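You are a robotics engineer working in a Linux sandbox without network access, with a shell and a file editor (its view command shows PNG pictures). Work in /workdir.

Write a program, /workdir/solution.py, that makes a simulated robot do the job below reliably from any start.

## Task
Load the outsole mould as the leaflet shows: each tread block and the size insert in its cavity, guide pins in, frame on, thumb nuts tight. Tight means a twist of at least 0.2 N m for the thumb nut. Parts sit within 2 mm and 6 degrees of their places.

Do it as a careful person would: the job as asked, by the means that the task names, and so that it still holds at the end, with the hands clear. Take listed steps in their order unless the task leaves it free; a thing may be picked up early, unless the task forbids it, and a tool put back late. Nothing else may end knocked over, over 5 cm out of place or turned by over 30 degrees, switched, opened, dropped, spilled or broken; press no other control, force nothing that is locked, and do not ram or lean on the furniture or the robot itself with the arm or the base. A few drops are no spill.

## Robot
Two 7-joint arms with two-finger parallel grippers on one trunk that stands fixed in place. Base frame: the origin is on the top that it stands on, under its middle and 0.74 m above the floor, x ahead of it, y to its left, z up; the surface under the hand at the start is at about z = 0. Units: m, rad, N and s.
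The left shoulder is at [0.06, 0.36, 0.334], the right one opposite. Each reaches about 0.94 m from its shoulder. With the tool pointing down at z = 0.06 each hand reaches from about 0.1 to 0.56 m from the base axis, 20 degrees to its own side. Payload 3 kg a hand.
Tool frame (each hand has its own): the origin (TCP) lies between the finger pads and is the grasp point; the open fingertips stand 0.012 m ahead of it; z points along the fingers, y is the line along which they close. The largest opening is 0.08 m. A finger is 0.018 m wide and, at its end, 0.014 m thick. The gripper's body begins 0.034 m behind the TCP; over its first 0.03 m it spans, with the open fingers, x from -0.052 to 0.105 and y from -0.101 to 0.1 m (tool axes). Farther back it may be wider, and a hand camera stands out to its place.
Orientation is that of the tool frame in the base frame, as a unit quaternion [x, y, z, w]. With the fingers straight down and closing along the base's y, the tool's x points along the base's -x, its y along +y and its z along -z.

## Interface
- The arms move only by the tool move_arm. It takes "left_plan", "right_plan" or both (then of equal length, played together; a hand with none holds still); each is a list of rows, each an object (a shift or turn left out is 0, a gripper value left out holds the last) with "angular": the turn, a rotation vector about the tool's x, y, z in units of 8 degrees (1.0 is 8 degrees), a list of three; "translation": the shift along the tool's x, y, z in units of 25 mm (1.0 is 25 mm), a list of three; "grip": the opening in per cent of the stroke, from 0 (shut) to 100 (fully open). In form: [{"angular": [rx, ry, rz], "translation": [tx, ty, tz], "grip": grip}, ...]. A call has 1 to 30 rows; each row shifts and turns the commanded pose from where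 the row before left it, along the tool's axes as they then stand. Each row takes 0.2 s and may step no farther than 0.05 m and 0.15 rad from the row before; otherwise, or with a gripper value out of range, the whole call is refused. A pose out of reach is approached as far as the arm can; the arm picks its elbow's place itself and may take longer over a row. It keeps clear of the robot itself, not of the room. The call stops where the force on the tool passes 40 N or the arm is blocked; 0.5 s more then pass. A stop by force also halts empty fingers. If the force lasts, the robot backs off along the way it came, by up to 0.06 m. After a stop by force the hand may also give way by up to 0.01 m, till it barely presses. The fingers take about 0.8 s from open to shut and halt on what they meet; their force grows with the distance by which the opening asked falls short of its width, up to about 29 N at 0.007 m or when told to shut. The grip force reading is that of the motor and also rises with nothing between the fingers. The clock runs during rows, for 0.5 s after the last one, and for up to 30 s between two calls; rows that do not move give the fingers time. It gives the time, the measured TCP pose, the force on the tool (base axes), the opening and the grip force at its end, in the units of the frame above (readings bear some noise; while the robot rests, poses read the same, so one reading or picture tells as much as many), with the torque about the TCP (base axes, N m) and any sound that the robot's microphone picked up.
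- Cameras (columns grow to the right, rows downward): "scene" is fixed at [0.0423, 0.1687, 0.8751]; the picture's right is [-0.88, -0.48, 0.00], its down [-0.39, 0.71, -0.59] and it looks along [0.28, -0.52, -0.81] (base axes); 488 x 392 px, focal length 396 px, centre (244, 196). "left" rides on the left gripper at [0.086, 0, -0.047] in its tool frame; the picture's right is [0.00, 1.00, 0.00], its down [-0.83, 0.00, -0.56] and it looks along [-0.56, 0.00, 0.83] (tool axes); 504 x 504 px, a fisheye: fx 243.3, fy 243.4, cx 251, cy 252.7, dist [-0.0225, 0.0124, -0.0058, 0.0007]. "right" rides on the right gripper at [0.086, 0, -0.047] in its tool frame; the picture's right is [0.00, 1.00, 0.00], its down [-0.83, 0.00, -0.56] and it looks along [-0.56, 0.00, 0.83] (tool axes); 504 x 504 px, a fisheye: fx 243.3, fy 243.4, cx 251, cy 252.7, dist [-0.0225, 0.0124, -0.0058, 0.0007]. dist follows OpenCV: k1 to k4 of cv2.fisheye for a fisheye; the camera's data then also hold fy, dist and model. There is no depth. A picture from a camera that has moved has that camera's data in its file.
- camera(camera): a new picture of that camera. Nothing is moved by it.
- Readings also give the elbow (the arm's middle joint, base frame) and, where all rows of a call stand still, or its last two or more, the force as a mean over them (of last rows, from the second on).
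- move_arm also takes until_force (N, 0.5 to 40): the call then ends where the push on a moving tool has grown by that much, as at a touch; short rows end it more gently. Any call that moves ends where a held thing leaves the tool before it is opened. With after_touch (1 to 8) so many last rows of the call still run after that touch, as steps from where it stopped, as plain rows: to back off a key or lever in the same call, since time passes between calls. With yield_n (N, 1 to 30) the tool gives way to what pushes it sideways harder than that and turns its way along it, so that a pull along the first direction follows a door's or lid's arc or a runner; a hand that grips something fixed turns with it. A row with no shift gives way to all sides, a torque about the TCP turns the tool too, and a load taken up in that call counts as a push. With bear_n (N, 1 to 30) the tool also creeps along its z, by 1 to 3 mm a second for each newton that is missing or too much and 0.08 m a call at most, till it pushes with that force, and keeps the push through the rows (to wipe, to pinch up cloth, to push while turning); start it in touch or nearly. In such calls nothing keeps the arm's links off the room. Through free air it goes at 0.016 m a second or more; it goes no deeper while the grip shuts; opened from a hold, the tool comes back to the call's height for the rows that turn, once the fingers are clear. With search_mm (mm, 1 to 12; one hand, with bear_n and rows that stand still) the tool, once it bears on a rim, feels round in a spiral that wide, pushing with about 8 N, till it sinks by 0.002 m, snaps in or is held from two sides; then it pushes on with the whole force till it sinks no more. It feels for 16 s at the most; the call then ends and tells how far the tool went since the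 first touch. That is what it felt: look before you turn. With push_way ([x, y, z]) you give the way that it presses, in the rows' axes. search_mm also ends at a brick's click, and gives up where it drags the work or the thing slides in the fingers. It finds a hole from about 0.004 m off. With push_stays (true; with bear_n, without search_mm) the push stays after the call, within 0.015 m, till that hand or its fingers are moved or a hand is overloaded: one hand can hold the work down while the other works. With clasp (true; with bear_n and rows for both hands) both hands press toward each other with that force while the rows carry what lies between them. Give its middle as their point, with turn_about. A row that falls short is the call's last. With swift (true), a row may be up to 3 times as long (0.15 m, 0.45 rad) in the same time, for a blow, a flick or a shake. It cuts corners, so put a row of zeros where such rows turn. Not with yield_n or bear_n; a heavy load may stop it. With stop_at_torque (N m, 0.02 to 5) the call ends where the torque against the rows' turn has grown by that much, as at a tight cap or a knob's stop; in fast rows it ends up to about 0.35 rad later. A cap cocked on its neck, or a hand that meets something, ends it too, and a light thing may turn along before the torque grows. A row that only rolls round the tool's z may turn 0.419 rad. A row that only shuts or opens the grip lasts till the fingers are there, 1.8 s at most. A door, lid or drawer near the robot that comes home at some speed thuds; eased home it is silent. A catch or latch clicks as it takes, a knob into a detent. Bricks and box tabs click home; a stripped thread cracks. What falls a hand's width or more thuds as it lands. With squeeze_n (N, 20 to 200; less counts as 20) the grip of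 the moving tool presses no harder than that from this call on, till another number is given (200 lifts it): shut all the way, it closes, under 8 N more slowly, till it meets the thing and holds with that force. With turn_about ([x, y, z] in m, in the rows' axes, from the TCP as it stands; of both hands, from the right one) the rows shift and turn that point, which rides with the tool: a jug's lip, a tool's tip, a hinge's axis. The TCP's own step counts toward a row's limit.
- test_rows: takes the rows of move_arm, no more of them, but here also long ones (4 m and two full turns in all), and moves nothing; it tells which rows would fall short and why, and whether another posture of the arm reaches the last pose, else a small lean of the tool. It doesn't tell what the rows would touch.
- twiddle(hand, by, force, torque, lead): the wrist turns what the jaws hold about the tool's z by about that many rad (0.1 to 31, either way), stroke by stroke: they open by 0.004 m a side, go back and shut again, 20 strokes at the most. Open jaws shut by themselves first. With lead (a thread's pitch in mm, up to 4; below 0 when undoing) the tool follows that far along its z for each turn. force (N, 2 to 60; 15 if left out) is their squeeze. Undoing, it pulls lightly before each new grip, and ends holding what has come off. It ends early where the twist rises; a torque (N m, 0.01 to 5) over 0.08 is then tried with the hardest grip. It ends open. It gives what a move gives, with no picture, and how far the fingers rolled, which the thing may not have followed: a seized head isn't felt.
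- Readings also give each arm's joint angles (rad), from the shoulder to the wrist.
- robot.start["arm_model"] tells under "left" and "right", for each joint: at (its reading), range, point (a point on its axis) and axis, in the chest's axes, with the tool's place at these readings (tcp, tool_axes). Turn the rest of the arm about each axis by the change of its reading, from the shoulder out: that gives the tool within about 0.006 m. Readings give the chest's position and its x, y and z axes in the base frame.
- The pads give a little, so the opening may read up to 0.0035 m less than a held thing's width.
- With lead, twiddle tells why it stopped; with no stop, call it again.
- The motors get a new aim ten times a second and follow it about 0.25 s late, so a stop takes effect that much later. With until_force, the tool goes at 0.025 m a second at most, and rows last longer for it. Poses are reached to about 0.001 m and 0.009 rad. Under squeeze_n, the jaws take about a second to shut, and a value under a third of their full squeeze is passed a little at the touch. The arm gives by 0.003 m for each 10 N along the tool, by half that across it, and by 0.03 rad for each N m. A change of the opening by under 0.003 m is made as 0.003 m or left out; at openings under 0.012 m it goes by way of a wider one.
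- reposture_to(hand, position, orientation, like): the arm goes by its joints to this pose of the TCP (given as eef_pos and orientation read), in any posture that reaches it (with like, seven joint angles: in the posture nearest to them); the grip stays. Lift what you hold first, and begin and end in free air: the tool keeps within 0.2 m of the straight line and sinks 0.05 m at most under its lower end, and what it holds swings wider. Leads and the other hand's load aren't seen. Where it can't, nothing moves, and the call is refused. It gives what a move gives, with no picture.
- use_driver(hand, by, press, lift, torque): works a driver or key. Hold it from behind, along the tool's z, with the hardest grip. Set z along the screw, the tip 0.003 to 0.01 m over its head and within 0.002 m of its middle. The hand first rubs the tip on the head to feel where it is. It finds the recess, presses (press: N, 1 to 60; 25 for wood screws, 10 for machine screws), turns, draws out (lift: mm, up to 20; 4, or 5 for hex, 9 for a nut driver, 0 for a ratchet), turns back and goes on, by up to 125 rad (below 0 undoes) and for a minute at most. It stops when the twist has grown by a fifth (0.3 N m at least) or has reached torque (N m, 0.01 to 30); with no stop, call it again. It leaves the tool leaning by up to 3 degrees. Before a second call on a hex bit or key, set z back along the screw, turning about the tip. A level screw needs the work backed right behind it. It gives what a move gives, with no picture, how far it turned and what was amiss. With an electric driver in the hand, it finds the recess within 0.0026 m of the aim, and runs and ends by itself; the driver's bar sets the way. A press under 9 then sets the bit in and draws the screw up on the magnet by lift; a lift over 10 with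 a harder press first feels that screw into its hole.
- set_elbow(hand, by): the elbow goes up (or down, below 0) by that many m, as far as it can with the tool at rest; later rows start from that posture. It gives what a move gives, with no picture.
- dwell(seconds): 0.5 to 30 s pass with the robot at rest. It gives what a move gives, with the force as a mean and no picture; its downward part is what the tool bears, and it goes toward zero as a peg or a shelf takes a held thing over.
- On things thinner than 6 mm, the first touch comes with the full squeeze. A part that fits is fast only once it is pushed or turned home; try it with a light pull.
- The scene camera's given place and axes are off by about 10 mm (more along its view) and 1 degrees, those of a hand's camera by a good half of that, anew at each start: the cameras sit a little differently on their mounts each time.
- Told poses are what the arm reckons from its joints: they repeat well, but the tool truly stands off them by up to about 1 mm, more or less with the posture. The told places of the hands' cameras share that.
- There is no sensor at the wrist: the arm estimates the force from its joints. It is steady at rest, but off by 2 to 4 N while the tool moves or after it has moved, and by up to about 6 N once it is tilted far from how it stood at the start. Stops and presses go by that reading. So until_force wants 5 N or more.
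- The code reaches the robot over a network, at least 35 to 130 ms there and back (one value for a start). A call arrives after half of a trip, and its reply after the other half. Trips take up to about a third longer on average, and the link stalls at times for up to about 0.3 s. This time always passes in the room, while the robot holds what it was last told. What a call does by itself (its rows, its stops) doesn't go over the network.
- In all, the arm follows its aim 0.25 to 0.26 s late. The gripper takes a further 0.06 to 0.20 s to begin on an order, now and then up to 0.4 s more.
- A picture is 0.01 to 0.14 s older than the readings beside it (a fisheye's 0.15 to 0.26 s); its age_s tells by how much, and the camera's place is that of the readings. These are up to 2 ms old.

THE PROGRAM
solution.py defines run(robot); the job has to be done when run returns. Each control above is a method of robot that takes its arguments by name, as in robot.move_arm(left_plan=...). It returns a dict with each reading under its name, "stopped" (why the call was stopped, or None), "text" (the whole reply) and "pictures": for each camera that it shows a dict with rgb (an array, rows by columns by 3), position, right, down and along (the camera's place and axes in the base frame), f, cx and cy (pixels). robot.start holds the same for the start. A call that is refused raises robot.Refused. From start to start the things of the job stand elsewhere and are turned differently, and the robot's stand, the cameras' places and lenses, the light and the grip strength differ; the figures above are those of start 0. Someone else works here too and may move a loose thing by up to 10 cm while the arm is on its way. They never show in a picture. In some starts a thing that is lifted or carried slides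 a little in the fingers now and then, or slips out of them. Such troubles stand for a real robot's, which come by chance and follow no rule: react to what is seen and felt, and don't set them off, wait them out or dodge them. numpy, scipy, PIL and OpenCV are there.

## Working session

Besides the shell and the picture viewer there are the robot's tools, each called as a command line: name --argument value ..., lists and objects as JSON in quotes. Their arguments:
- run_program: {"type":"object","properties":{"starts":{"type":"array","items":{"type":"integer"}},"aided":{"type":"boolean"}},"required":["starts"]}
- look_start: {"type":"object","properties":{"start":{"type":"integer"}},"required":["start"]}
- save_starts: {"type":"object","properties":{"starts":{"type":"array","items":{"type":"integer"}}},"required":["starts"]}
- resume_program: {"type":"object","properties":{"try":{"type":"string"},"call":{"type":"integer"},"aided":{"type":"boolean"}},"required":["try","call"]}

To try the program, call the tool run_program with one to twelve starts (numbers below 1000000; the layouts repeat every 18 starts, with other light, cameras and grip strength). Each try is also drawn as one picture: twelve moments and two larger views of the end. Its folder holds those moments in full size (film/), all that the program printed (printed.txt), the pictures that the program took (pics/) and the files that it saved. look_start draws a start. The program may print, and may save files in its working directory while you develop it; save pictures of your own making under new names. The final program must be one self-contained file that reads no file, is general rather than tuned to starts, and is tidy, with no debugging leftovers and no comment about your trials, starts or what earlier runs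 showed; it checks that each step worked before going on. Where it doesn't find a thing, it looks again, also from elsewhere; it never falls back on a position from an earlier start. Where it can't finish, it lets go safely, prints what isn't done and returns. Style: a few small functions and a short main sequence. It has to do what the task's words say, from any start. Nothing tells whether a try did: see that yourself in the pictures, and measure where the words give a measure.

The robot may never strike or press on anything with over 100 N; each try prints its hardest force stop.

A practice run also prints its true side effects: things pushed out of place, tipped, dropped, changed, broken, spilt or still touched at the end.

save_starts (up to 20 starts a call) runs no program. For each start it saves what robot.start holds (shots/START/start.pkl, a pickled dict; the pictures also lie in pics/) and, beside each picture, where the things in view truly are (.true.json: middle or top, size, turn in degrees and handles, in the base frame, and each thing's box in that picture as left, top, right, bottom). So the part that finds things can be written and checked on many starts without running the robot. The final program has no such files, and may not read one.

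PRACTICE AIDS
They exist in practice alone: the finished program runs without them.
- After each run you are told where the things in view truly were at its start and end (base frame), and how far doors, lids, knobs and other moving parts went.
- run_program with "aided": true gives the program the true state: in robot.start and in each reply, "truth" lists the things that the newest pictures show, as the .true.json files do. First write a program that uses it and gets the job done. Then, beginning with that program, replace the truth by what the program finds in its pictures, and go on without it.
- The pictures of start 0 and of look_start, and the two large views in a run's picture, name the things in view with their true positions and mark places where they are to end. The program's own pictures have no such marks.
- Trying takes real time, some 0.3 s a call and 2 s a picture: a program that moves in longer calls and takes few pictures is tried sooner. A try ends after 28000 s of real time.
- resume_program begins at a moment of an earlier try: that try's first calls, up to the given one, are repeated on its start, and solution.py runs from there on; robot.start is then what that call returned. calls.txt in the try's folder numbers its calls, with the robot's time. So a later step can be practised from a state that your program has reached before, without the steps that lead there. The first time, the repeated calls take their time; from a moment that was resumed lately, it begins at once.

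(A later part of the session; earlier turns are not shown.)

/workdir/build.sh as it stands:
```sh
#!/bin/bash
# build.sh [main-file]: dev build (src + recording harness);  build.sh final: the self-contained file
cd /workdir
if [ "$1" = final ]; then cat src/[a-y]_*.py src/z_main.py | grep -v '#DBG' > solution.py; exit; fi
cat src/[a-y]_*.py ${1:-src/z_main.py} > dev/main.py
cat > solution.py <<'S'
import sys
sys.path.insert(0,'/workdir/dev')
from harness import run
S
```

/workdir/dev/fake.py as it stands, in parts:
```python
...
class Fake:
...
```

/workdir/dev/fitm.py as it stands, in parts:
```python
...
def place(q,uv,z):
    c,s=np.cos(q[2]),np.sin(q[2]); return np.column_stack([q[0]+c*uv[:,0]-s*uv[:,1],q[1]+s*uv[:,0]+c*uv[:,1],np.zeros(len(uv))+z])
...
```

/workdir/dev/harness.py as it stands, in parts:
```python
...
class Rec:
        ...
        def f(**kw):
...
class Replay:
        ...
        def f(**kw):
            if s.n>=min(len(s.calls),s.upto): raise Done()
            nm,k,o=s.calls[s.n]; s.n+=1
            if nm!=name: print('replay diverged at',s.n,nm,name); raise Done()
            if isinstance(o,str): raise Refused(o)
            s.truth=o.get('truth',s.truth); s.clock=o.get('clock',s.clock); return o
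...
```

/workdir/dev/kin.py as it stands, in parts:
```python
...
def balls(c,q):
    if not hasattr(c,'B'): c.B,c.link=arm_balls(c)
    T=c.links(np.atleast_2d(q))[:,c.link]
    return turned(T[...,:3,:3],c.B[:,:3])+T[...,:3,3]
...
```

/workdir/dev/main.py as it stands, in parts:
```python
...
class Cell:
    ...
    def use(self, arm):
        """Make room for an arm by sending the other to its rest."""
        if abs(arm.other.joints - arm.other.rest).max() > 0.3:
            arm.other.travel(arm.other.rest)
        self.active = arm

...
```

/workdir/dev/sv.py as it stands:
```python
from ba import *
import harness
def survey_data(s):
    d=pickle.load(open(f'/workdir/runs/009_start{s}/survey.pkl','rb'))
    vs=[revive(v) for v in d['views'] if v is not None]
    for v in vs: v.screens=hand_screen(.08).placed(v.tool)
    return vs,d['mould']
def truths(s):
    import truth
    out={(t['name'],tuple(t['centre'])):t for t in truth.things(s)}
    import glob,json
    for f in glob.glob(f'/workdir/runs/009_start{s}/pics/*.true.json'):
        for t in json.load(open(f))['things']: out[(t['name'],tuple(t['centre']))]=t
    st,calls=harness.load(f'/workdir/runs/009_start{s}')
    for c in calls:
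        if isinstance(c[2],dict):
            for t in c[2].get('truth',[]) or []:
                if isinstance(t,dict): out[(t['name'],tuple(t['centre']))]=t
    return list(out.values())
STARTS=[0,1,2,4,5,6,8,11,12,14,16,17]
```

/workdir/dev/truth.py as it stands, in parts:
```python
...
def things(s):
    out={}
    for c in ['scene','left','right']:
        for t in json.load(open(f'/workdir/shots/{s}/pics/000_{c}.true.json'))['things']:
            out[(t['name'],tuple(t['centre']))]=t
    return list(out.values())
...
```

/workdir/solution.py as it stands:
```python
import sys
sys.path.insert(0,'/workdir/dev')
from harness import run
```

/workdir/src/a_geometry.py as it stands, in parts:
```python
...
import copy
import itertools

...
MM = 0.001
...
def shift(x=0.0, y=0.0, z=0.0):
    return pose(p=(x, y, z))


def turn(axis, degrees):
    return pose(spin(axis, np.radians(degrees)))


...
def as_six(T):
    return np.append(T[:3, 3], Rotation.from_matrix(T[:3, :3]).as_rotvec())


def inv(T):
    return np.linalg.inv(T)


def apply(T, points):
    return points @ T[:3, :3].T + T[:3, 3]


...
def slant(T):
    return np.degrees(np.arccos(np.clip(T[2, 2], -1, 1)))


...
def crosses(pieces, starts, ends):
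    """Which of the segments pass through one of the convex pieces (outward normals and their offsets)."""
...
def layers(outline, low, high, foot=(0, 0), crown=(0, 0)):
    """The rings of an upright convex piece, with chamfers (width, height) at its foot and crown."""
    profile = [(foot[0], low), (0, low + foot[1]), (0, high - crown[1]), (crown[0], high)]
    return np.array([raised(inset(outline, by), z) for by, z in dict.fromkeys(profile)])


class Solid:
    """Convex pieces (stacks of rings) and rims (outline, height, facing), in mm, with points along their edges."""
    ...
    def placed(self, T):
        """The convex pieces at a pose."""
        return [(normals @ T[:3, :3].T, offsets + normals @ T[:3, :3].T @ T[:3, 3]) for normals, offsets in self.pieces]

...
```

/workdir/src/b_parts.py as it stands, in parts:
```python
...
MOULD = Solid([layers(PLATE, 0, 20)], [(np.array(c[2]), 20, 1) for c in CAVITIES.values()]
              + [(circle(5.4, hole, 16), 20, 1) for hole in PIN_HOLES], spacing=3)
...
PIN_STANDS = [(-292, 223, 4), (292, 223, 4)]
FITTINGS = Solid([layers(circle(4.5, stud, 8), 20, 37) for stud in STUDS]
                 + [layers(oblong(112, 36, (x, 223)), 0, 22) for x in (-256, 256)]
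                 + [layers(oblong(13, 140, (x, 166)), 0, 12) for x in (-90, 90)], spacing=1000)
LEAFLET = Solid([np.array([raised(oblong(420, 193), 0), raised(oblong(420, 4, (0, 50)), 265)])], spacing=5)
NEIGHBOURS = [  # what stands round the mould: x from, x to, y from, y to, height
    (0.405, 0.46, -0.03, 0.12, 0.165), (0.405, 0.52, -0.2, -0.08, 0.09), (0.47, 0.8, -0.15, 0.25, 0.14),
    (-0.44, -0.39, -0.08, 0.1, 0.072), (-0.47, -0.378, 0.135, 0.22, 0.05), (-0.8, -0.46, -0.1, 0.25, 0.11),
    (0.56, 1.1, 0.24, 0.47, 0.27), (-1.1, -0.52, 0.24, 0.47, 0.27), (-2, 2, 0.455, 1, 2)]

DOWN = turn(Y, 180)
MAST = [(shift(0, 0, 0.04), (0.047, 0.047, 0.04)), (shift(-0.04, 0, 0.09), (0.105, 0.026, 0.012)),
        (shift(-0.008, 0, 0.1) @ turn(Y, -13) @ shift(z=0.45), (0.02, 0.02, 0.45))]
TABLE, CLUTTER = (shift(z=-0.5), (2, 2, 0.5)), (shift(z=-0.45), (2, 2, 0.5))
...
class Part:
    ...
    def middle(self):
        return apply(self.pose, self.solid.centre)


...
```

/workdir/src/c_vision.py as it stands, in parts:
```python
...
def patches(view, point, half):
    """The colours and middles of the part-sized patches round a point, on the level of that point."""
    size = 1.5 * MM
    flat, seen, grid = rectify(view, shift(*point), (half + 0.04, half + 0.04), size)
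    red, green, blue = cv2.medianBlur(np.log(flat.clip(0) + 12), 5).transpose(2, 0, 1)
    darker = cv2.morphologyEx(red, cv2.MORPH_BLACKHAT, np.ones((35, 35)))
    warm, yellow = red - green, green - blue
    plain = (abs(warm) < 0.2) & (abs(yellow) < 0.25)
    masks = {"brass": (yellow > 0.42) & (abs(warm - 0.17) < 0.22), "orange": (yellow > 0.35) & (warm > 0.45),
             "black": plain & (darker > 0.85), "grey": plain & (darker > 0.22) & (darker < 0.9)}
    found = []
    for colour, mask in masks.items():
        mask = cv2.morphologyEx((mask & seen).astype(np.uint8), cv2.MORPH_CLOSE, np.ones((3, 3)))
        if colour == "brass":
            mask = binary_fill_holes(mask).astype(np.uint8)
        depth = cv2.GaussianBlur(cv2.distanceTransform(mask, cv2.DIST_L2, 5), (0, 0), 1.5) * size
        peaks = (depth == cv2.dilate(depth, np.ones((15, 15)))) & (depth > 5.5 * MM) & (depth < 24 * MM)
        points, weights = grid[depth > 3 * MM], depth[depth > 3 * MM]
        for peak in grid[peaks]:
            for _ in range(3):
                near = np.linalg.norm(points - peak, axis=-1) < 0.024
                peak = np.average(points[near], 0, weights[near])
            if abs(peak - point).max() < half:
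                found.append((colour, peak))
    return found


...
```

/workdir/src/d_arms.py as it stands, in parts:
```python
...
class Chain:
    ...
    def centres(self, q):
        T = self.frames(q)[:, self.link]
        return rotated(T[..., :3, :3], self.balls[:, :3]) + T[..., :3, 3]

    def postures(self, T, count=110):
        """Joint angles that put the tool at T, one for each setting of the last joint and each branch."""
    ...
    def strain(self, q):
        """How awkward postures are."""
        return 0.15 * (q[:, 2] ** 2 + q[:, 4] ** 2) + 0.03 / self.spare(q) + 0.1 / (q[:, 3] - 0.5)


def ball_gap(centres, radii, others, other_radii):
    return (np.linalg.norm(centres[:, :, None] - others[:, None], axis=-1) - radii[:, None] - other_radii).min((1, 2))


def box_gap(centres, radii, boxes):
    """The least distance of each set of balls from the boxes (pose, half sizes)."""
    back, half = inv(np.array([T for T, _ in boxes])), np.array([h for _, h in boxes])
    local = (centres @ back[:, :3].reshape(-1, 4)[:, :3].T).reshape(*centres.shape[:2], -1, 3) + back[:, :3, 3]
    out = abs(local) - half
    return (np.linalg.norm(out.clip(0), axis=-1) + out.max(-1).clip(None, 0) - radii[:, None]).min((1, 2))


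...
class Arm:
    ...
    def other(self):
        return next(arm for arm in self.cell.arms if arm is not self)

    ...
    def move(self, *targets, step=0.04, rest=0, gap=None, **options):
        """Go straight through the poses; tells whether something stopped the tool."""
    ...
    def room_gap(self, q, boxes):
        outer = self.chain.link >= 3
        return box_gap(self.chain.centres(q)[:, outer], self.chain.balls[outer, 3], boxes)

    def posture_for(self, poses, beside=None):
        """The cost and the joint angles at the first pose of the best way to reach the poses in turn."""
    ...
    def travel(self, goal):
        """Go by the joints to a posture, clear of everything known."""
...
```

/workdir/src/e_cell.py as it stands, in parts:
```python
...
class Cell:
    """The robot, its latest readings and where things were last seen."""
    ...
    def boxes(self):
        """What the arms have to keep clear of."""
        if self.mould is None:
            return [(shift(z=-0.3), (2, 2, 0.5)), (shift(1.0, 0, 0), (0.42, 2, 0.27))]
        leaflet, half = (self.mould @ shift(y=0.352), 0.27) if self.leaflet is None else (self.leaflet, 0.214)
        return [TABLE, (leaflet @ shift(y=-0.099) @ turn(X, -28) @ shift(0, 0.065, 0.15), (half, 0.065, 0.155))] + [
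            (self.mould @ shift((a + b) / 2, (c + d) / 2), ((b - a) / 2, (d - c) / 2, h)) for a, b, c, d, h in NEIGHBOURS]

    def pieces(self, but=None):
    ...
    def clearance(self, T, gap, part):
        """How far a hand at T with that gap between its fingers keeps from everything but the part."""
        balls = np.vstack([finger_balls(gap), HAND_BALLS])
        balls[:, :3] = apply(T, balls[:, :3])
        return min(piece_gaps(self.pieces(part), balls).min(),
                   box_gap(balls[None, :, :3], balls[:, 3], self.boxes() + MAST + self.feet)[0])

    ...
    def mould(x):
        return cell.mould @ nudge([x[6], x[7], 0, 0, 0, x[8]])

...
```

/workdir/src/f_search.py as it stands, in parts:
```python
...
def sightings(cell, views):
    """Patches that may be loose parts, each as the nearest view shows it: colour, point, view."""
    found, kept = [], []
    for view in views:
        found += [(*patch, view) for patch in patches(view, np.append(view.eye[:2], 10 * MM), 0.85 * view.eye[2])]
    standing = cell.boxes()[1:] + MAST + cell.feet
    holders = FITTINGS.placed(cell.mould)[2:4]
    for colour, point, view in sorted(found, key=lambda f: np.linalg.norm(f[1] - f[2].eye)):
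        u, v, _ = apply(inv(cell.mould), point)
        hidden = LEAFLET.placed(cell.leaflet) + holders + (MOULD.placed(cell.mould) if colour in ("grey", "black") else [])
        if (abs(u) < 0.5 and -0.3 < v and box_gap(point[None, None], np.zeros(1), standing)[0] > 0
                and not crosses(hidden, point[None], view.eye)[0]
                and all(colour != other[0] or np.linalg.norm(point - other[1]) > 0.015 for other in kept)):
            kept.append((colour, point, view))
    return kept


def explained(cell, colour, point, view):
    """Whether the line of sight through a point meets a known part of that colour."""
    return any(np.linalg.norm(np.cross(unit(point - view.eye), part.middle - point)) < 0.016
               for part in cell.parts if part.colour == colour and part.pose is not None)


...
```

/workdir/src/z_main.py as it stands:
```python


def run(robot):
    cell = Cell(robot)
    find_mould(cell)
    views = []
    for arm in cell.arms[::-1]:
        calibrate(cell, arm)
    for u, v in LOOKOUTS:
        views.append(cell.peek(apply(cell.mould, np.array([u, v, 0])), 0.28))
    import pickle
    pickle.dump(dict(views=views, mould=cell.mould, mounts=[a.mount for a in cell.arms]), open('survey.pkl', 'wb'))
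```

```bash
cd /workdir && python - <<'E'
p='/workdir/src/b_parts.py'
s=open(p).read()
a=s.index("NEIGHBOURS = ["); b=s.index("DOWN = turn")
s=s[:a]+'''NEIGHBOURS = Solid([layers(np.array([(b, c), (b, d), (a, d), (a, c)]), -100, height) for a, b, c, d, height in (
    (405, 460, -30, 120, 165), (405, 520, -200, -80, 90), (470, 800, -150, 250, 140), (560, 1100, 240, 470, 270),
    (-440, -390, -80, 100, 72), (-470, -378, 135, 220, 50), (-800, -460, -100, 250, 110), (-1100, -520, 240, 470, 270),
    (-2000, 2000, 455, 1000, 2000))], spacing=1000)

'''+s[b:]
open(p,'w').write(s)
p='/workdir/src/e_cell.py'
s=open(p).read()
s=s.replace('''        return [TABLE, (leaflet @ shift(y=-0.099) @ turn(X, -28) @ shift(0, 0.065, 0.15), (half, 0.065, 0.155))] + [
            (self.mould @ shift((a + b) / 2, (c + d) / 2), ((b - a) / 2, (d - c) / 2, h)) for a, b, c, d, h in NEIGHBOURS]
''','''        board = leaflet @ shift(y=-0.099) @ turn(X, -28) @ shift(0, 0.065, 0.15), (half, 0.065, 0.155)
        return [TABLE, board] + [(self.mould @ T, half) for T, half in NEIGHBOURS.boxes]
''')
open(p,'w').write(s)
p='/workdir/src/f_search.py'
s=open(p).read()
a=s.index("    standing = "); b=s.index("def explained")
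s=s[:a]+'''    fixed = LEAFLET.placed(cell.leaflet) + NEIGHBOURS.placed(cell.mould) + FITTINGS.placed(cell.mould)[2:4]
    for colour, point, view in sorted(found, key=lambda f: np.linalg.norm(f[1] - f[2].eye)):
        u, v, _ = apply(inv(cell.mould), point)
        hiding = fixed + (MOULD.placed(cell.mould) if colour in ("grey", "black") else [])
        if (abs(u) < 0.5 and -0.28 < v and box_gap(point[None, None], np.zeros(1), MAST + cell.feet)[0] > 0
                and not crosses(hiding, point[None], view.eye)[0]
                and all(colour != other[0] or np.linalg.norm(point - other[1]) > 0.015 for other in kept)):
            kept.append((colour, point, view))
    return kept


'''+s[b:]
open(p,'w').write(s)
p='/workdir/src/c_vision.py'
s=open(p).read()
s=s.replace("(depth > 5.5 * MM) & (depth < 24 * MM)","(depth < 24 * MM)\n        peaks &= depth > (5.5 if colour == \"brass\" else 8) * MM")
open(p,'w').write(s)
E
cat > src/g_handling.py <<'E'


# ---------------------------------------------------------------- planning how to hold and move a part

HOVER, SPREAD = 0.075, 0.01
TILTS = (0, 15, -12, 30)


class Hold(NamedTuple):
    """A way to grip a part: the tool's pose in the part's frame, the width gripped and how poor a way it is."""
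    tool: np.ndarray
    width: float
    cost: float


def hand_pose(point, yaw, tilt):
    """The tool at a point, fingers down but for a tilt about the closing line (camera up when above 0)."""
    return shift(*point) @ turn(Z, yaw) @ DOWN @ turn(Y, tilt)


def upright(T):
    return slant(T) < 16


def holds(part, tilts):
    """The ways to grip a part from its top."""
    for tilt, (rank, (yaw, width)) in itertools.product(tilts, enumerate(part.grips.items())):
        height = part.floor + 5 * MM * np.cos(np.radians(tilt)) + 9 * MM * np.sin(np.radians(abs(tilt)))
        yield Hold(hand_pose((0, 0, height), yaw, tilt) @ shift(z=-7 * MM), width * MM, 0.3 * (rank // 2) + abs(tilt) / 25)


def alike(part, T):
    """The poses that are as good as T."""
    return [T @ turn(Z, yaw) for yaw in range(0, 360, 20 if part.round and upright(T) else 360)]


def reach(cell, arm, part, hold, poses):
    """The cheapest way for an arm to hold a part at one of the poses: cost, the pose, the posture above it."""
    best = np.inf, None, None
    for at in poses:
        T = at @ hold.tool
        room = cell.clearance(T, hold.width + SPREAD, part)
        if room > 0.5 * MM:
            cost, q = arm.posture_for([shift(z=HOVER) @ T, T])
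            best = min(best, (cost + 0.6 * MM / room, at, q), key=lambda way: way[0])
    return best


def direct_plan(cell, part, start, tilts=TILTS):
    """The best way to take a part from a pose to its place in one go: cost, arm, hold, the two poses."""
    best = LIMIT, None
    for hold, arm in itertools.product(holds(part, tilts), cell.arms):
        cost = hold.cost + 0.2 * (arm is not cell.active)
        if cost + 0.3 < best[0]:
            there, end, _ = reach(cell, arm, part, hold, alike(part, cell.mould @ part.place))
            here, begin, _ = reach(cell, arm, part, hold, alike(part, start)) if cost + there < best[0] else (np.inf, 0, 0)
            best = min(best, (cost + here + there, arm, hold, begin, end), key=lambda plan: plan[0])
    return best
E
sed -i 's/^import itertools/import itertools\nfrom typing import NamedTuple/' src/a_geometry.py; echo "LIMIT = 50" >> src/g_handling.py
./build.sh; cd dev; cat > lay.py <<'E'
from sv import *
import fake,truth
SZ={(39,35,'o'):'far heel block',(41,34,'b'):'far breast block',(41,31,'b'):'near heel block',(39,35,'g'):'near breast block',(41,42,'o'):'far waist block',(41,47,'b'):'far ball block',(43,48,'b'):'near waist block',(37,50,'g'):'near ball block',(34,47,'g'):'far front block',(37,42,'b'):'near front block',(28,64,'o'):'toe block',(22,34,'b'):'size insert'}
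def name_of(t): return SZ.get((round(t['size'][0]*1000),round(t['size'][1]*1000),t['name'][0]))
def layout(s):
    tr=truths(s) if s in STARTS else truth.things(s)
    cell=Cell(fake.Fake(s)); cell.mould=shift(.245,truth.Y0[s])@turn(Z,-90); cell.leaflet=cell.mould@shift({0:.027,2:-.021,5:.013}.get(s,0),.353)
    P={p.name:p for p in cell.parts}; nuts=iter(cell.nuts)
    for t in tr:
        p=P.get(name_of(t)) or (next(nuts) if t['name']=='thumb nut' else cell.frame if 'frame' in t['name'] else None)
        if p: p.pose=shift(*t['centre'])@turn(Z,t['yaw'])@turn(X,t['tilt'])@shift(*-p.solid.centre)
    for pin,st in zip(cell.pins,PIN_STANDS): pin.pose=cell.mould@shift(*np.multiply(st,MM))
    return cell
E
cat > t19.py <<'E'
from lay import *
import sys,time
for s in map(int,sys.argv[1:]):
    cell=layout(s); t0=time.time(); out=[]
    for n in cell.nuts:
        if n.pose is not None and n.middle[2]>.02: n.pose=None
    for p in cell.fillings+cell.pins:
        if p.pose is None: out.append('?'); continue
        r=direct_plan(cell,p,p.pose)
        if r[1] is None:
            pk=min((reach(cell,a,p,h,alike(p,p.pose))[0]+h.cost,a.name[0]) for a in cell.arms for h in holds(p,TILTS))
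            pl=min((reach(cell,a,p,h,alike(p,cell.mould@p.place))[0]+h.cost,a.name[0]) for a in cell.arms for h in holds(p,TILTS))
            out.append('[%s%.1f %s%.1f]'%(pk[1],pk[0],pl[1],pl[0])+(str((apply(inv(cell.mould),p.middle)[:2]*1000).round()) if pk[0]>9 else ''))
        else: out.append('%s%.1f%s'%(r[1].name[0],r[0],'*' if r[2].cost else ''))
        p.pose=cell.mould@p.place
    print(s,truth.Y0[s],' '.join(out),round(time.time()-t0))
E
python t19.py 0 1 2 3 4 5 6 7 8 > /tmp/o1 & python t19.py 9 10 11 12 13 14 15 16 17 > /tmp/o2; wait; cat /tmp/o1 /tmp/o2 | tr -s ' '
```

```text
0 -0.35 l2.4* r2.9* l1.8 l1.8* r4.9* r3.1* l2.7* [l1.1 linf] [r1.4 linf] r3.3* r5.2* r2.7* l0.9 r2.8* 20
1 -0.35 [linf l1.9][-187. 189.] r3.8* l1.9 l1.7* r3.6* l3.1* l3.4* [l0.3 linf] [r1.2 linf] r2.7* [r0.4 r3.0] r3.0* l0.9 r2.7* 24
2 -0.35 [linf l1.9][-124. -116.] r2.6* l1.7 l1.9* r3.6* [r1.3 l2.2] [linf l2.2][-331. -109.] [l0.4 linf] [r1.7 linf] r4.3* r3.6* r2.8* l0.9 r2.7* 24
3 -0.05 r1.2 [linf r0.4][255. 377.] [linf r0.4][-113. -127.] r1.0* [linf r1.0][ 189. -111.] l1.1 l1.9* r1.4* r1.7* [linf l0.4][ 76. -207.] l2.2* r4.7* r0.7 l1.5* 32
4 -0.15 l1.2 [linf l0.4][343. -98.] r0.9 r1.3* r3.8* l1.5* [linf l0.4][ -78. -145.] [linf l0.8][-178. -125.] r3.9* l2.7* [linf l1.2][266. -63.] r2.6* r0.7 [r0.4 l3.2] 34
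5 -0.05 r1.9* [linf r0.4][215. -81.] [linf r0.4][-317. -89.] r1.0* r1.8* r1.6* r4.5* r1.4* [linf l0.4][ 44. -162.] [linf l0.4][ -30. -155.] l1.6 r3.3* r0.7 l1.6* 34
6 -0.05 [linf l0.6][-106. -114.] [linf r0.4][ 190. -214.] r2.8* [linf r0.7][-264. 375.] r3.1* [linf l0.4][ -42. -159.] r1.7* r1.4* [linf l0.4][ 202. -112.] l1.9* l1.6 l1.3 r0.7 l1.5* 28
7 -0.05 [linf l0.6][ -10. -142.] l1.2 [linf r0.4][-104. -154.] r1.6 l2.6* l3.9* r1.0 r1.4* r4.5* r4.5* l1.6 r1.8* r0.7 l1.5* 27
8 -0.05 r1.4 l1.1 [linf r0.4][ -88. -148.] [linf r0.7][-212. -222.] r1.8 l1.3* r1.9* r1.5 l2.3* l1.7* r2.5* [linf l0.4][ -9. -138.] r0.7 l1.5* 31
9 -0.05 r1.9* l1.4 ? r1.4* [linf r0.5][ 193. -105.] r1.3 r0.9 l1.4* ? ? l0.9 [linf l0.4][271. 344.] r0.7 l1.5* 22
10 -0.25 [linf l0.7][-165. -144.] [linf l0.4][ 231. -128.] l2.5* l1.5* [r2.9 l0.9] l1.8 [linf l1.0][-356. -163.] l2.1* [r1.3 l2.3] r3.5* r4.5* r3.6* l0.9 [r0.4 linf] 34
11 -0.35 l2.8* r2.5* [linf l0.9][-267. -171.] l2.2* r4.2* [linf l2.2][-123. -159.] [l1.0 l2.2] [l0.3 linf] [r1.8 linf] r3.8* r5.3* r2.8* l0.9 r2.7* 26
12 -0.3 [l2.0 l1.2] r2.9* [linf l0.5][-342. -142.] l1.9* r3.9* r3.7* l2.1* l3.4* [r2.0 linf] [linf r2.4][ 209. -152.] [r0.9 r3.2] [linf r2.8][324. 384.] l0.9 [r0.4 linf] 28
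13 -0.05 r1.2 ? r0.8 r0.8 r1.4 ? r1.6* ? l2.1* l1.2 l1.6 l0.9 r0.7 l1.5* 16
14 -0.35 [l0.6 l1.9] r3.7* l1.4 l1.7* r3.7* l3.6* r3.6* [linf linf][-336. -134.] [r0.4 linf] r2.8* r4.7* r2.7* l0.9 r2.8* 21
15 -0.2 l2.6 r2.1* r1.6* l1.3* r2.7* [linf l0.4][-329. -182.] [linf l0.5][ 35. -91.] l1.8* r3.6* [linf l0.9][ 260. -116.] [linf l1.9][ 333. -112.] r3.6* r0.8 [r0.4 linf] 31
16 -0.05 l1.8* [linf r0.4][296. -41.] [linf r0.4][-160. -236.] r1.4* l1.8 r0.9 r1.0 r1.3* l2.0 [linf l0.4][ 91. -197.] [linf l0.9][363. 63.] [linf l0.4][ 26. -127.] r0.7 l1.5* 31
17 -0.35 l2.8* r2.7* l1.9 [r0.8 l1.2] [r2.7 l1.9] r5.3* [linf r2.2][-252. -145.] [l0.3 linf] [r1.4 linf] r2.8* r4.0* r3.0* l0.9 r2.8* 26
```

```bash
cd /workdir; for r in 002_start3 003_start3 004_start3 005_start0 006_start3; do echo == $r; ls runs/$r | tr '\n' ' '; grep -c test_rows runs/$r/calls.txt; done; grep -l test_rows runs/*/solution.py runs/*/main_used.py; sed -n 1,60p runs/005_start0/solution.py | cut -c1-200; cut -c1-260 runs/005_start0/printed.txt | sed 's/[0-9.-]\+/N/g' | sort | uniq -c | sort -rn | head -12
```

```text
== 002_start3
pics == 003_start3
calls.txt film film.png log.pkl pics printed.txt solution.py 0
== 004_start3
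calls.txt film film.png log.pkl pics printed.txt solution.py 0
== 005_start0
calls.txt film film.png log.pkl pics printed.txt solution.py 4
== 006_start3
calls.txt film film.png oracle.pkl pics printed.txt solution.py 260
runs/005_start0/solution.py
runs/006_start3/solution.py
import sys,os
sys.path.insert(0,'/workdir/dev')
from basic import *
def run(robot):
    b=B(robot); h='right'; y0=-0.35
    np.set_printoptions(precision=3,suppress=True,linewidth=200)
    b.go('left',[0.40,0.2,0.30],DOWN)
    b.go(h,[0.38,-0.45,0.15],DOWN)
    def st(o): print('   ',o['clock'],o[h+'_eef_pos'],o[h+'_orientation'],o[h+'_force'])
    for i in range(3): st(b.upd(robot.move_arm(right_plan=[{}])))
    for i in range(5): st(b.upd(robot.move_arm(right_plan=[{'translation':[0.008,0,0]},{}])))
    for i in range(4): st(b.upd(robot.move_arm(right_plan=[{'translation':[-0.016,0,0]},{}])))
    for i in range(4): st(b.upd(robot.move_arm(right_plan=[{'angular':[0,0,0.025]},{}])))
    def test(pts):
        p,R=b.pose(h); rr=[]
        for p1,R1 in pts:
            rr+=rows(p,R,p1,R1,step=9,turn=9); p,R=np.array(p1),R1
        t=time.time(); o=robot.test_rows(right_plan=rr); print('real %.1f'%(time.time()-t),{k:v for k,v in o.items() if k not in('truth',)})
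    for yaw in (0,90,170):
        R=rz(np.radians(yaw))@DOWN
        test([([0.22,y0+0.02,0.12],R),([0.22,y0+0.02,0.03],R)])
    test([([0.196,y0-0.133,0.12],DOWN),([0.196,y0-0.133,0.04],DOWN)])
    for yaw in (0,180):
      for p in ([0.22,y0+0.02,0.08],[0.196,y0-0.133,0.08]):
        try:
            t=time.time()
            o=b.upd(robot.reposture_to(hand=h,position=p,orientation=Rot.from_matrix(rz(np.radians(yaw))@DOWN).as_quat().tolist()))
            print(yaw,p,o['clock'],o[h+'_eef_pos'],o[h+'_joint angles'],o[h+'_elbow'],o['stopped'],'real %.1f'%(time.time()-t),o['text'].split('\n')[0],[k for k in o if not k.startswith(('left_','righ
        except robot.Refused as e: print('refused',yaw,p,e)
    b.pic('scene'); b.save()
     16     N [N, N, N] [N, N, N, N] [N, N, N]
      2 refused N [N, N, N] it found no way there; nothing moved
      2 real N {'stopped': None, 'text': "right hand would fall short: row N, N (row N: the arm would meet the robot's body; short by N m and N rad; no clear posture reaches the last pose from here)", 'right hand would fall short': "row N, N (row N: the arm 
      2 N [N, N, N] N [N, N, N] [N, N, N, N, N, N, N] [N, N, N] None real N clock: N ['stopped', 'text', 'clock', 'chest position', 'chest axes', 'pictures']
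      1 right go [ N N  N] err [N N N] [N N N] F [N, N, N] None t N real N []
      1 real N {'stopped': None, 'text': 'right hand would fall short: row N, N (row N: joint N at its end (N is at the shoulder); short by N m and N rad; another posture of the arm reaches the last pose)', 'right hand would fall short': 'row N, N (row N: join
      1 real N {'stopped': None, 'text': "right hand would fall short: row N, N (row N: the arm would meet the robot's body; short by N m and N rad; another posture of the arm reaches the last pose)", 'right hand would fall short': "row N, N (row N: the arm w
      1 pic N  real N
      1 left go [N N N] err [N N  N] [N N  N] F [N, N, N] None t N real N []grep: runs/002_start3/calls.txt: No such file or directory
```

```bash
cd /workdir; cat runs/006_start3/solution.py | cut -c1-220; cut -c1-330 runs/005_start0/printed.txt | tail -10; ls -t dev/t*.py | tr '\n' ' '; grep -l oracle dev/*.py
```

```text
import sys,os
sys.path.insert(0,'/workdir/dev')
from basic import *
import kin
def run(robot):
    b=B(robot); h='right'
    np.set_printoptions(precision=2,suppress=True,linewidth=200)
    c=kin.Chain(robot.start['arm_model'][h],np.array([0,0,0.334]))
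    b.go('left',[0.35,0.45,0.33],DOWN)
    p0=np.array([0.33,-0.15,0.12])
    def rep(p,R):
        Q=c.ik(kin.pose(R,p)); q=Q[np.argmin(abs(Q[:,2])+abs(Q[:,4]))]
        return b.upd(robot.reposture_to(hand=h,position=list(p),orientation=Rot.from_matrix(R).as_quat().tolist(),like=q.tolist())),q
    o,q=rep(p0,DOWN); print(q,o[h+'_joint angles'])
    Rc=np.column_stack([[0,1,0],[-0.829,0,-0.559],[-0.559,0,0.829]])
    def err(tag,p,R,pic=True):
        P=robot.camera(camera=h)['pictures'][h]
        Rm=np.column_stack([P['right'],P['down'],P['along']])@Rc.T
        print(tag,(np.array(b.last[h+'_eef_pos'])-p)*1000,Rot.from_matrix(Rm@R.T).as_rotvec()*1000,b.last[h+'_joint angles'])
    err('rep',p0,DOWN)
    b.upd(robot.dwell(seconds=1)); err('dwell',p0,DOWN)
    cur=[p0,DOWN]
    def path(pts,still=2,**kw):
        rr=[]
        for p,R,step in pts: rr+=rows(cur[0],cur[1],p,R,step=step); cur[:]=np.array(p),R
        b.upd(robot.move_arm(right_plan=rr+[{}]*still,**kw))
    rng=np.random.default_rng(0)
    for step in (0.045,0.005):
      for k in range(4):
        d=rng.normal(size=3); d*=0.02/np.linalg.norm(d); path([(p0+d,rz(rng.normal()*0.05)@DOWN,0.045),(p0+d,cur[1],1),(p0,DOWN,step)]); err('from %s %s'%(d*1000,step),p0,DOWN)
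    for k in range(6):
        p=p0+[0.0005*k,0,0]
        path([(p+[0,0,0.01],DOWN,0.045),(p,DOWN,0.045)]); err('up-down %d'%k,p,DOWN)
    for k in range(6):
        p=p0+[0.0005*k,0,0]
        path([(p+[0.004,0.004,0.004],rz(0.03)@rx(0.02)@ry(0.02)@DOWN,0.045),(p,DOWN,0.045)]); err('skew %d'%k,p,DOWN)
    for k in range(8):
        p=p0+[0.0025,0.0003*(k+1),0]
        path([(p,DOWN,0.045)]); err('creep %d'%k,p,DOWN)
    S=[]
    for k in range(260):
        a=rng.uniform(-1.7,1.0); r=rng.uniform(0.12,0.25); p=np.array([0.06+r*np.cos(a),-0.36+r*np.sin(a),rng.choice([0.022,0.04,0.08])])
        R=rz(rng.uniform(-np.pi,np.pi))@ry(rng.choice([0,0,0.3,0.5]))@DOWN
        t=robot.test_rows(right_plan=rows(cur[0],cur[1],p,R,step=9,turn=9))['text']; S.append((p,R,t))
    pickle.dump(S,open('oracle.pkl','wb'))
    18.8 [0.3805, -0.4504, 0.1495] [0.008, 1.0, 0.0, -0.001] [1.7, 1.1, 2.7]
real 0.3 {'stopped': None, 'text': "right hand would fall short: row 1, 2 (row 1: the arm would meet the robot's body; short by 0.126 m and 0.017 rad; no clear posture reaches the last pose from here)", 'right hand would fall short': "row 1, 2 (row 1: the arm would meet the robot's body; short by 0.126 m and 0.017 rad; no clear 
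real 0.5 {'stopped': None, 'text': "right hand would fall short: row 1, 2 (row 1: the arm would meet the robot's body; short by 0.126 m and 0.995 rad; no clear posture reaches the last pose from here)", 'right hand would fall short': "row 1, 2 (row 1: the arm would meet the robot's body; short by 0.126 m and 0.995 rad; no clear 
real 0.6 {'stopped': None, 'text': "right hand would fall short: row 1, 2 (row 1: the arm would meet the robot's body; short by 0.125 m and 1.85 rad; another posture of the arm reaches the last pose)", 'right hand would fall short': "row 1, 2 (row 1: the arm would meet the robot's body; short by 0.125 m and 1.85 rad; another pos
real 0.3 {'stopped': None, 'text': 'right hand would fall short: row 1, 2 (row 1: joint 4 at its end (1 is at the shoulder); short by 0.105 m and 0.0 rad; another posture of the arm reaches the last pose)', 'right hand would fall short': 'row 1, 2 (row 1: joint 4 at its end (1 is at the shoulder); short by 0.105 m and 0.0 rad; a
refused 0 [0.22, -0.32999999999999996, 0.08] it found no way there; nothing moved
0 [0.196, -0.483, 0.08] 23.4 [0.1952, -0.4828, 0.0802] [-1.868, 0.159, 1.396, 2.922, 2.452, -0.248, -2.941] [0.119, -0.4449, 0.644] None real 3.1 clock: 23.4 ['stopped', 'text', 'clock', 'chest position', 'chest axes', 'pictures']
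refused 180 [0.22, -0.32999999999999996, 0.08] it found no way there; nothing moved
180 [0.196, -0.483, 0.08] 28.4 [0.1961, -0.4835, 0.0803] [-1.82, 0.147, 1.332, 2.908, 2.508, -0.244, 0.127] [0.122, -0.4431, 0.644] None real 4.0 clock: 28.4 ['stopped', 'text', 'clock', 'chest position', 'chest axes', 'pictures']
pic 0  real 0.9
dev/t19.py dev/t18.py dev/t17.py dev/t16.py dev/t15.py dev/t14.py dev/t13.py dev/t12.py dev/t11.py dev/t10.py dev/t9.py dev/truth.py dev/t8.py dev/t7.py dev/t6.py dev/t5.py dev/t4.py dev/t3.py dev/t2.py dev/t1.py 
```

```bash
cd /workdir/dev; cat > t20.py <<'E'
from lay import *
def why(cell,arm,T):
    q=arm.chain.postures(T)
    if not len(q): return 'noIK'
    ch,tw=arm.chain,arm.other.chain; c,r=ch.centres(q),ch.balls[:,3]; near,far,big=ch.link<=2,ch.link>=5,r>.02
    own=ball_gap(c[:,far],r[far],c[:,near],r[near]); both=ball_gap(c[:,big],r[big],tw.centres(arm.other.rest)[:,big],r[big]); mast=box_gap(c[:,~near],r[~near],MAST); room=arm.room_gap(q,cell.boxes())
    g=np.column_stack([own,both,mast,room+.033]); i=g.min(1).argmax(); k=g[i].argmin()
    ex=''
    if k==1:
        D=np.linalg.norm(c[i][big][:,None]-tw.centres(arm.other.rest)[0][big],axis=-1)-r[big][:,None]-r[big]; a,b=np.unravel_index(D.argmin(),D.shape); ex='(%d-%d)'%(ch.link[big][a],ch.link[big][b])
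    return '%s%s%.0f/%.1f'%(['own','oth','mast','room'][k],ex,g[i,k]*1000,ch.strain(q)[i])
if __name__=='__main__':
  cell=layout(0); print(cell.arms[1].rest)
  for p in cell.fillings[4:]:
    for arm in cell.arms:
        print(p.name[:10],arm.name[0],[why(cell,arm,cell.mould@p.place@h.tool) for h in holds(p,(0,))],[why(cell,arm,shift(z=.05)@cell.mould@p.place@h.tool) for h in holds(p,(0,))] if arm.name=='left' else '')
E
python t20.py | tr -d "'"
```

```text
[-0.66 -0.61  0.04  2.58  0.03  1.17 -0.02]
near breas l [oth(7-0)30/1.2, oth(7-0)30/0.7, oth(7-0)20/0.7, oth(6-2)32/0.7] [oth(6-2)22/0.8, oth(6-2)22/0.7, oth(6-2)22/1.1, oth(6-2)22/0.7]
near breas r [own26/2.7, own26/2.7, own20/2.6, own65/1.2] 
far waist  l [oth(5-2)33/0.8, oth(5-2)32/0.7, oth(7-0)21/0.9, oth(5-2)32/0.8] [oth(5-2)8/0.7, oth(5-2)7/0.7, oth(5-2)9/0.8, oth(5-2)8/0.7]
far waist  r [own35/1.4, own35/1.4, own21/2.3, own83/1.1] 
far ball b l [oth(5-2)23/0.9, oth(5-2)22/0.8, oth(5-2)23/0.9, oth(5-2)22/0.8] [oth(5-2)-4/0.7, oth(5-2)-5/0.6, oth(5-2)-4/0.7, oth(5-2)-5/0.7]
far ball b r [own46/1.4, own46/1.6, own37/1.3, own94/1.1] 
near waist l [oth(7-0)-5/0.6, oth(7-0)-5/0.6, oth(7-0)-18/0.7, oth(5-2)11/0.6] [oth(5-2)-19/0.6, oth(5-2)-15/1.2, oth(5-2)-18/0.6, oth(5-2)-19/0.6]
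near waist r [own-5/1.6, own-5/1.8, own-18/1.8, own44/1.3] 
near ball  l [oth(5-2)-7/0.6, oth(5-2)-5/1.0, oth(7-0)-14/0.6, oth(5-2)-7/0.6] [oth(5-2)-40/0.8, oth(5-2)-41/0.7, oth(5-2)-40/0.9, oth(5-2)-40/0.8]
near ball  r [own-5/1.8, own-5/1.5, own-14/1.8, own41/1.4] 
far front  l [noIK, noIK, noIK, noIK] [noIK, noIK, noIK, noIK]
far front  r [own53/1.8, own53/1.7, own47/1.7, own98/1.3] 
near front l [noIK, noIK, noIK, noIK] [noIK, noIK, noIK, noIK]
near front r [own22/2.8, own22/2.7, own15/2.7, own62/1.2] 
toe block l [noIK, noIK, noIK, noIK] [noIK, noIK, noIK, noIK]
toe block r [own57/1.2, own57/2.9, own53/1.2, own96/1.3] 
```

```bash
cd /workdir; cat > dev/m_oracle.py <<'E'

def run(robot):
    import pickle
    cell=Cell(robot); L,R=cell.arms; rng=np.random.default_rng(int(abs(robot.start['right_eef_pos'][0])*1e4)+int(robot.start['pictures']['scene']['rgb'].sum())%1000)
    for arm in cell.arms: arm.move(shift(-0.06, 0, max(0.36 - arm.aim[2, 3], 0)) @ arm.aim)
    S=[]
    def one(arm,*Ts):
        rows=[]; a=arm.aim
        for b in Ts:
            six=as_six(inv(a)@b); rows.append({"angular":(six[3:]/np.radians(8)).tolist(),"translation":(six[:3]/0.025).tolist()}); a=b
        S.append((arm.name,arm.joints,arm.other.joints,Ts,robot.test_rows(**{arm.name+'_plan':rows})['text']))
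    for arm in (R,L):
        cell.use(arm); s=arm.chain.side
        for yaw0 in (0,120,240):
            c,q=arm.posture_for([hand_pose((0.3,0,0.27),yaw0,0)])
            if q is None: continue
            arm.travel(q)
            for k in range(24):
                yaw=yaw0+rng.uniform(-50,50); tilt=rng.choice([0,0,20,45,-20]); z=rng.choice([0.023,0.06,0.1])
                if k%2: c=np.zeros(3); a=rng.uniform(-1.2,1.2); r=0.27
                else: c=arm.other.chain.foot; a=s*rng.uniform(0.6,1.5); r=0.3
                d=np.array([np.cos(a),np.sin(a),0])
                one(arm,hand_pose(c+r*d+z*Z,yaw,tilt),hand_pose(c+0.05*d+z*Z,yaw,tilt))
    pickle.dump(S,open('oracle.pkl','wb'))
E
./build.sh dev/m_oracle.py
```

```text
(no output)
```

run_program --starts '[3,5]'

```text
start 3: the program ran to its end; ended at 47 s after 154 calls; force stops 0; side effects: none; picture: runs/012_start3/film.png
truly, at the start (base frame, m): orange tread block middle [0.223, -0.336, 0.01], turned 74.0 degrees; black tread block middle [0.382, -0.385, 0.01], turned -30.0 degrees; grey tread block middle [0.038, -0.126, 0.01], turned 64.0 degrees; grey tread block middle [0.583, -0.388, 0.01], turned -84.0 degrees; black tread block middle [0.129, -0.128, 0.01], turned -106.0 degrees; black tread block middle [0.383, 0.187, 0.01], turned -22.0 degrees; orange tread block middle [0.531, 0.289, 0.01], turned -13.0 degrees; grey tread block middle [0.134, -0.239, 0.01], turned 31.0 degrees; black tread block middle [0.118, 0.063, 0.01], turned -108.0 degrees; black tread block middle [0.294, 0.158, 0.01], turned 159.0 degrees; orange tread block middle [0.622, -0.305, 0.01], turned -176.0 degrees; brass size insert middle [0.211, 0.184, 0.008], turned 13.0 degrees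; blue mould frame middle [0.413, -0.048, 0.016], turned -91.0 degrees; guide pin middle [0.468, 0.242, 0.027], turned 90.0 degrees; guide pin middle [0.468, -0.342, 0.027], turned 90.0 degrees; thumb nut middle [0.157, 0.205, 0.009], turned 169.0 degrees
truly, at the end (base frame, m): orange tread block middle [0.223, -0.336, 0.01], turned 74.0 degrees; black tread block middle [0.382, -0.385, 0.01], turned -30.0 degrees; grey tread block middle [0.038, -0.126, 0.01], turned 64.0 degrees; grey tread block middle [0.583, -0.388, 0.01], turned -84.0 degrees; black tread block middle [0.129, -0.128, 0.01], turned -106.0 degrees; black tread block middle [0.383, 0.187, 0.01], turned -22.0 degrees; orange tread block middle [0.531, 0.289, 0.01], turned -13.0 degrees; grey tread block middle [0.134, -0.239, 0.01], turned 31.0 degrees; black tread block middle [0.118, 0.063, 0.01], turned -108.0 degrees; black tread block middle [0.294, 0.158, 0.01], turned 159.0 degrees; orange tread block middle [0.622, -0.305, 0.01], turned -176.0 degrees; blue mould frame middle [0.413, -0.048, 0.016], turned -91.0 degrees; guide pin middle [0.468, 0.242, 0.027], turned 90.0 degrees; guide pin middle [0.468, -0.342, 0.027], turned 90.0 degrees; thumb nut middle [0.157, 0.205, 0.009], turned 169.0 degrees; thumb nut middle [0.413, -0.268, 0.009], turned -33.0 degrees
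 real 128 s, in calls 128 s

start 5: the program ran to its end; ended at 47 s after 154 calls; force stops 0; side effects: none; picture: runs/012_start5/film.png
truly, at the start (base frame, m): orange tread block middle [0.385, -0.407, 0.01], turned 63.0 degrees; black tread block middle [0.266, -0.252, 0.01], turned 74.0 degrees; grey tread block middle [0.09, -0.02, 0.01], turned 160.0 degrees; grey tread block middle [0.083, -0.094, 0.01], turned 47.0 degrees; black tread block middle [0.041, 0.18, 0.01], turned 20.0 degrees; black tread block middle [0.306, 0.184, 0.01], turned -63.0 degrees; orange tread block middle [0.191, 0.189, 0.01], turned 6.0 degrees; grey tread block middle [0.36, -0.311, 0.01], turned 150.0 degrees; black tread block middle [0.156, 0.267, 0.01], turned -100.0 degrees; black tread block middle [0.386, 0.169, 0.01], turned 67.0 degrees; orange tread block middle [0.164, -0.265, 0.01], turned 167.0 degrees; brass size insert middle [0.333, 0.274, 0.008], turned 63.0 degrees; blue mould frame middle [0.405, -0.045, 0.016], turned -89.0 degrees; guide pin middle [0.468, 0.242, 0.027], turned 90.0 degrees; guide pin middle [0.468, -0.342, 0.027], turned 90.0 degrees; thumb nut middle [0.276, 0.182, 0.012], turned -63.0 degrees
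truly, at the end (base frame, m): orange tread block middle [0.385, -0.407, 0.01], turned 63.0 degrees; black tread block middle [0.266, -0.252, 0.01], turned 74.0 degrees; grey tread block middle [0.09, -0.02, 0.01], turned 160.0 degrees; grey tread block middle [0.083, -0.094, 0.01], turned 47.0 degrees; black tread block middle [0.041, 0.18, 0.01], turned 20.0 degrees; black tread block middle [0.306, 0.184, 0.01], turned -63.0 degrees; orange tread block middle [0.191, 0.189, 0.01], turned 6.0 degrees; grey tread block middle [0.36, -0.311, 0.01], turned 150.0 degrees; black tread block middle [0.156, 0.267, 0.01], turned -100.0 degrees; black tread block middle [0.386, 0.169, 0.01], turned 67.0 degrees; orange tread block middle [0.164, -0.265, 0.01], turned 167.0 degrees; brass size insert middle [0.333, 0.274, 0.008], turned 63.0 degrees; blue mould frame middle [0.405, -0.045, 0.016], turned -89.0 degrees; guide pin middle [0.468, 0.242, 0.027], turned 90.0 degrees; guide pin middle [0.468, -0.342, 0.027], turned 90.0 degrees; thumb nut middle [0.276, 0.182, 0.012], turned -63.0 degrees
 real 129 s, in calls 129 s
```

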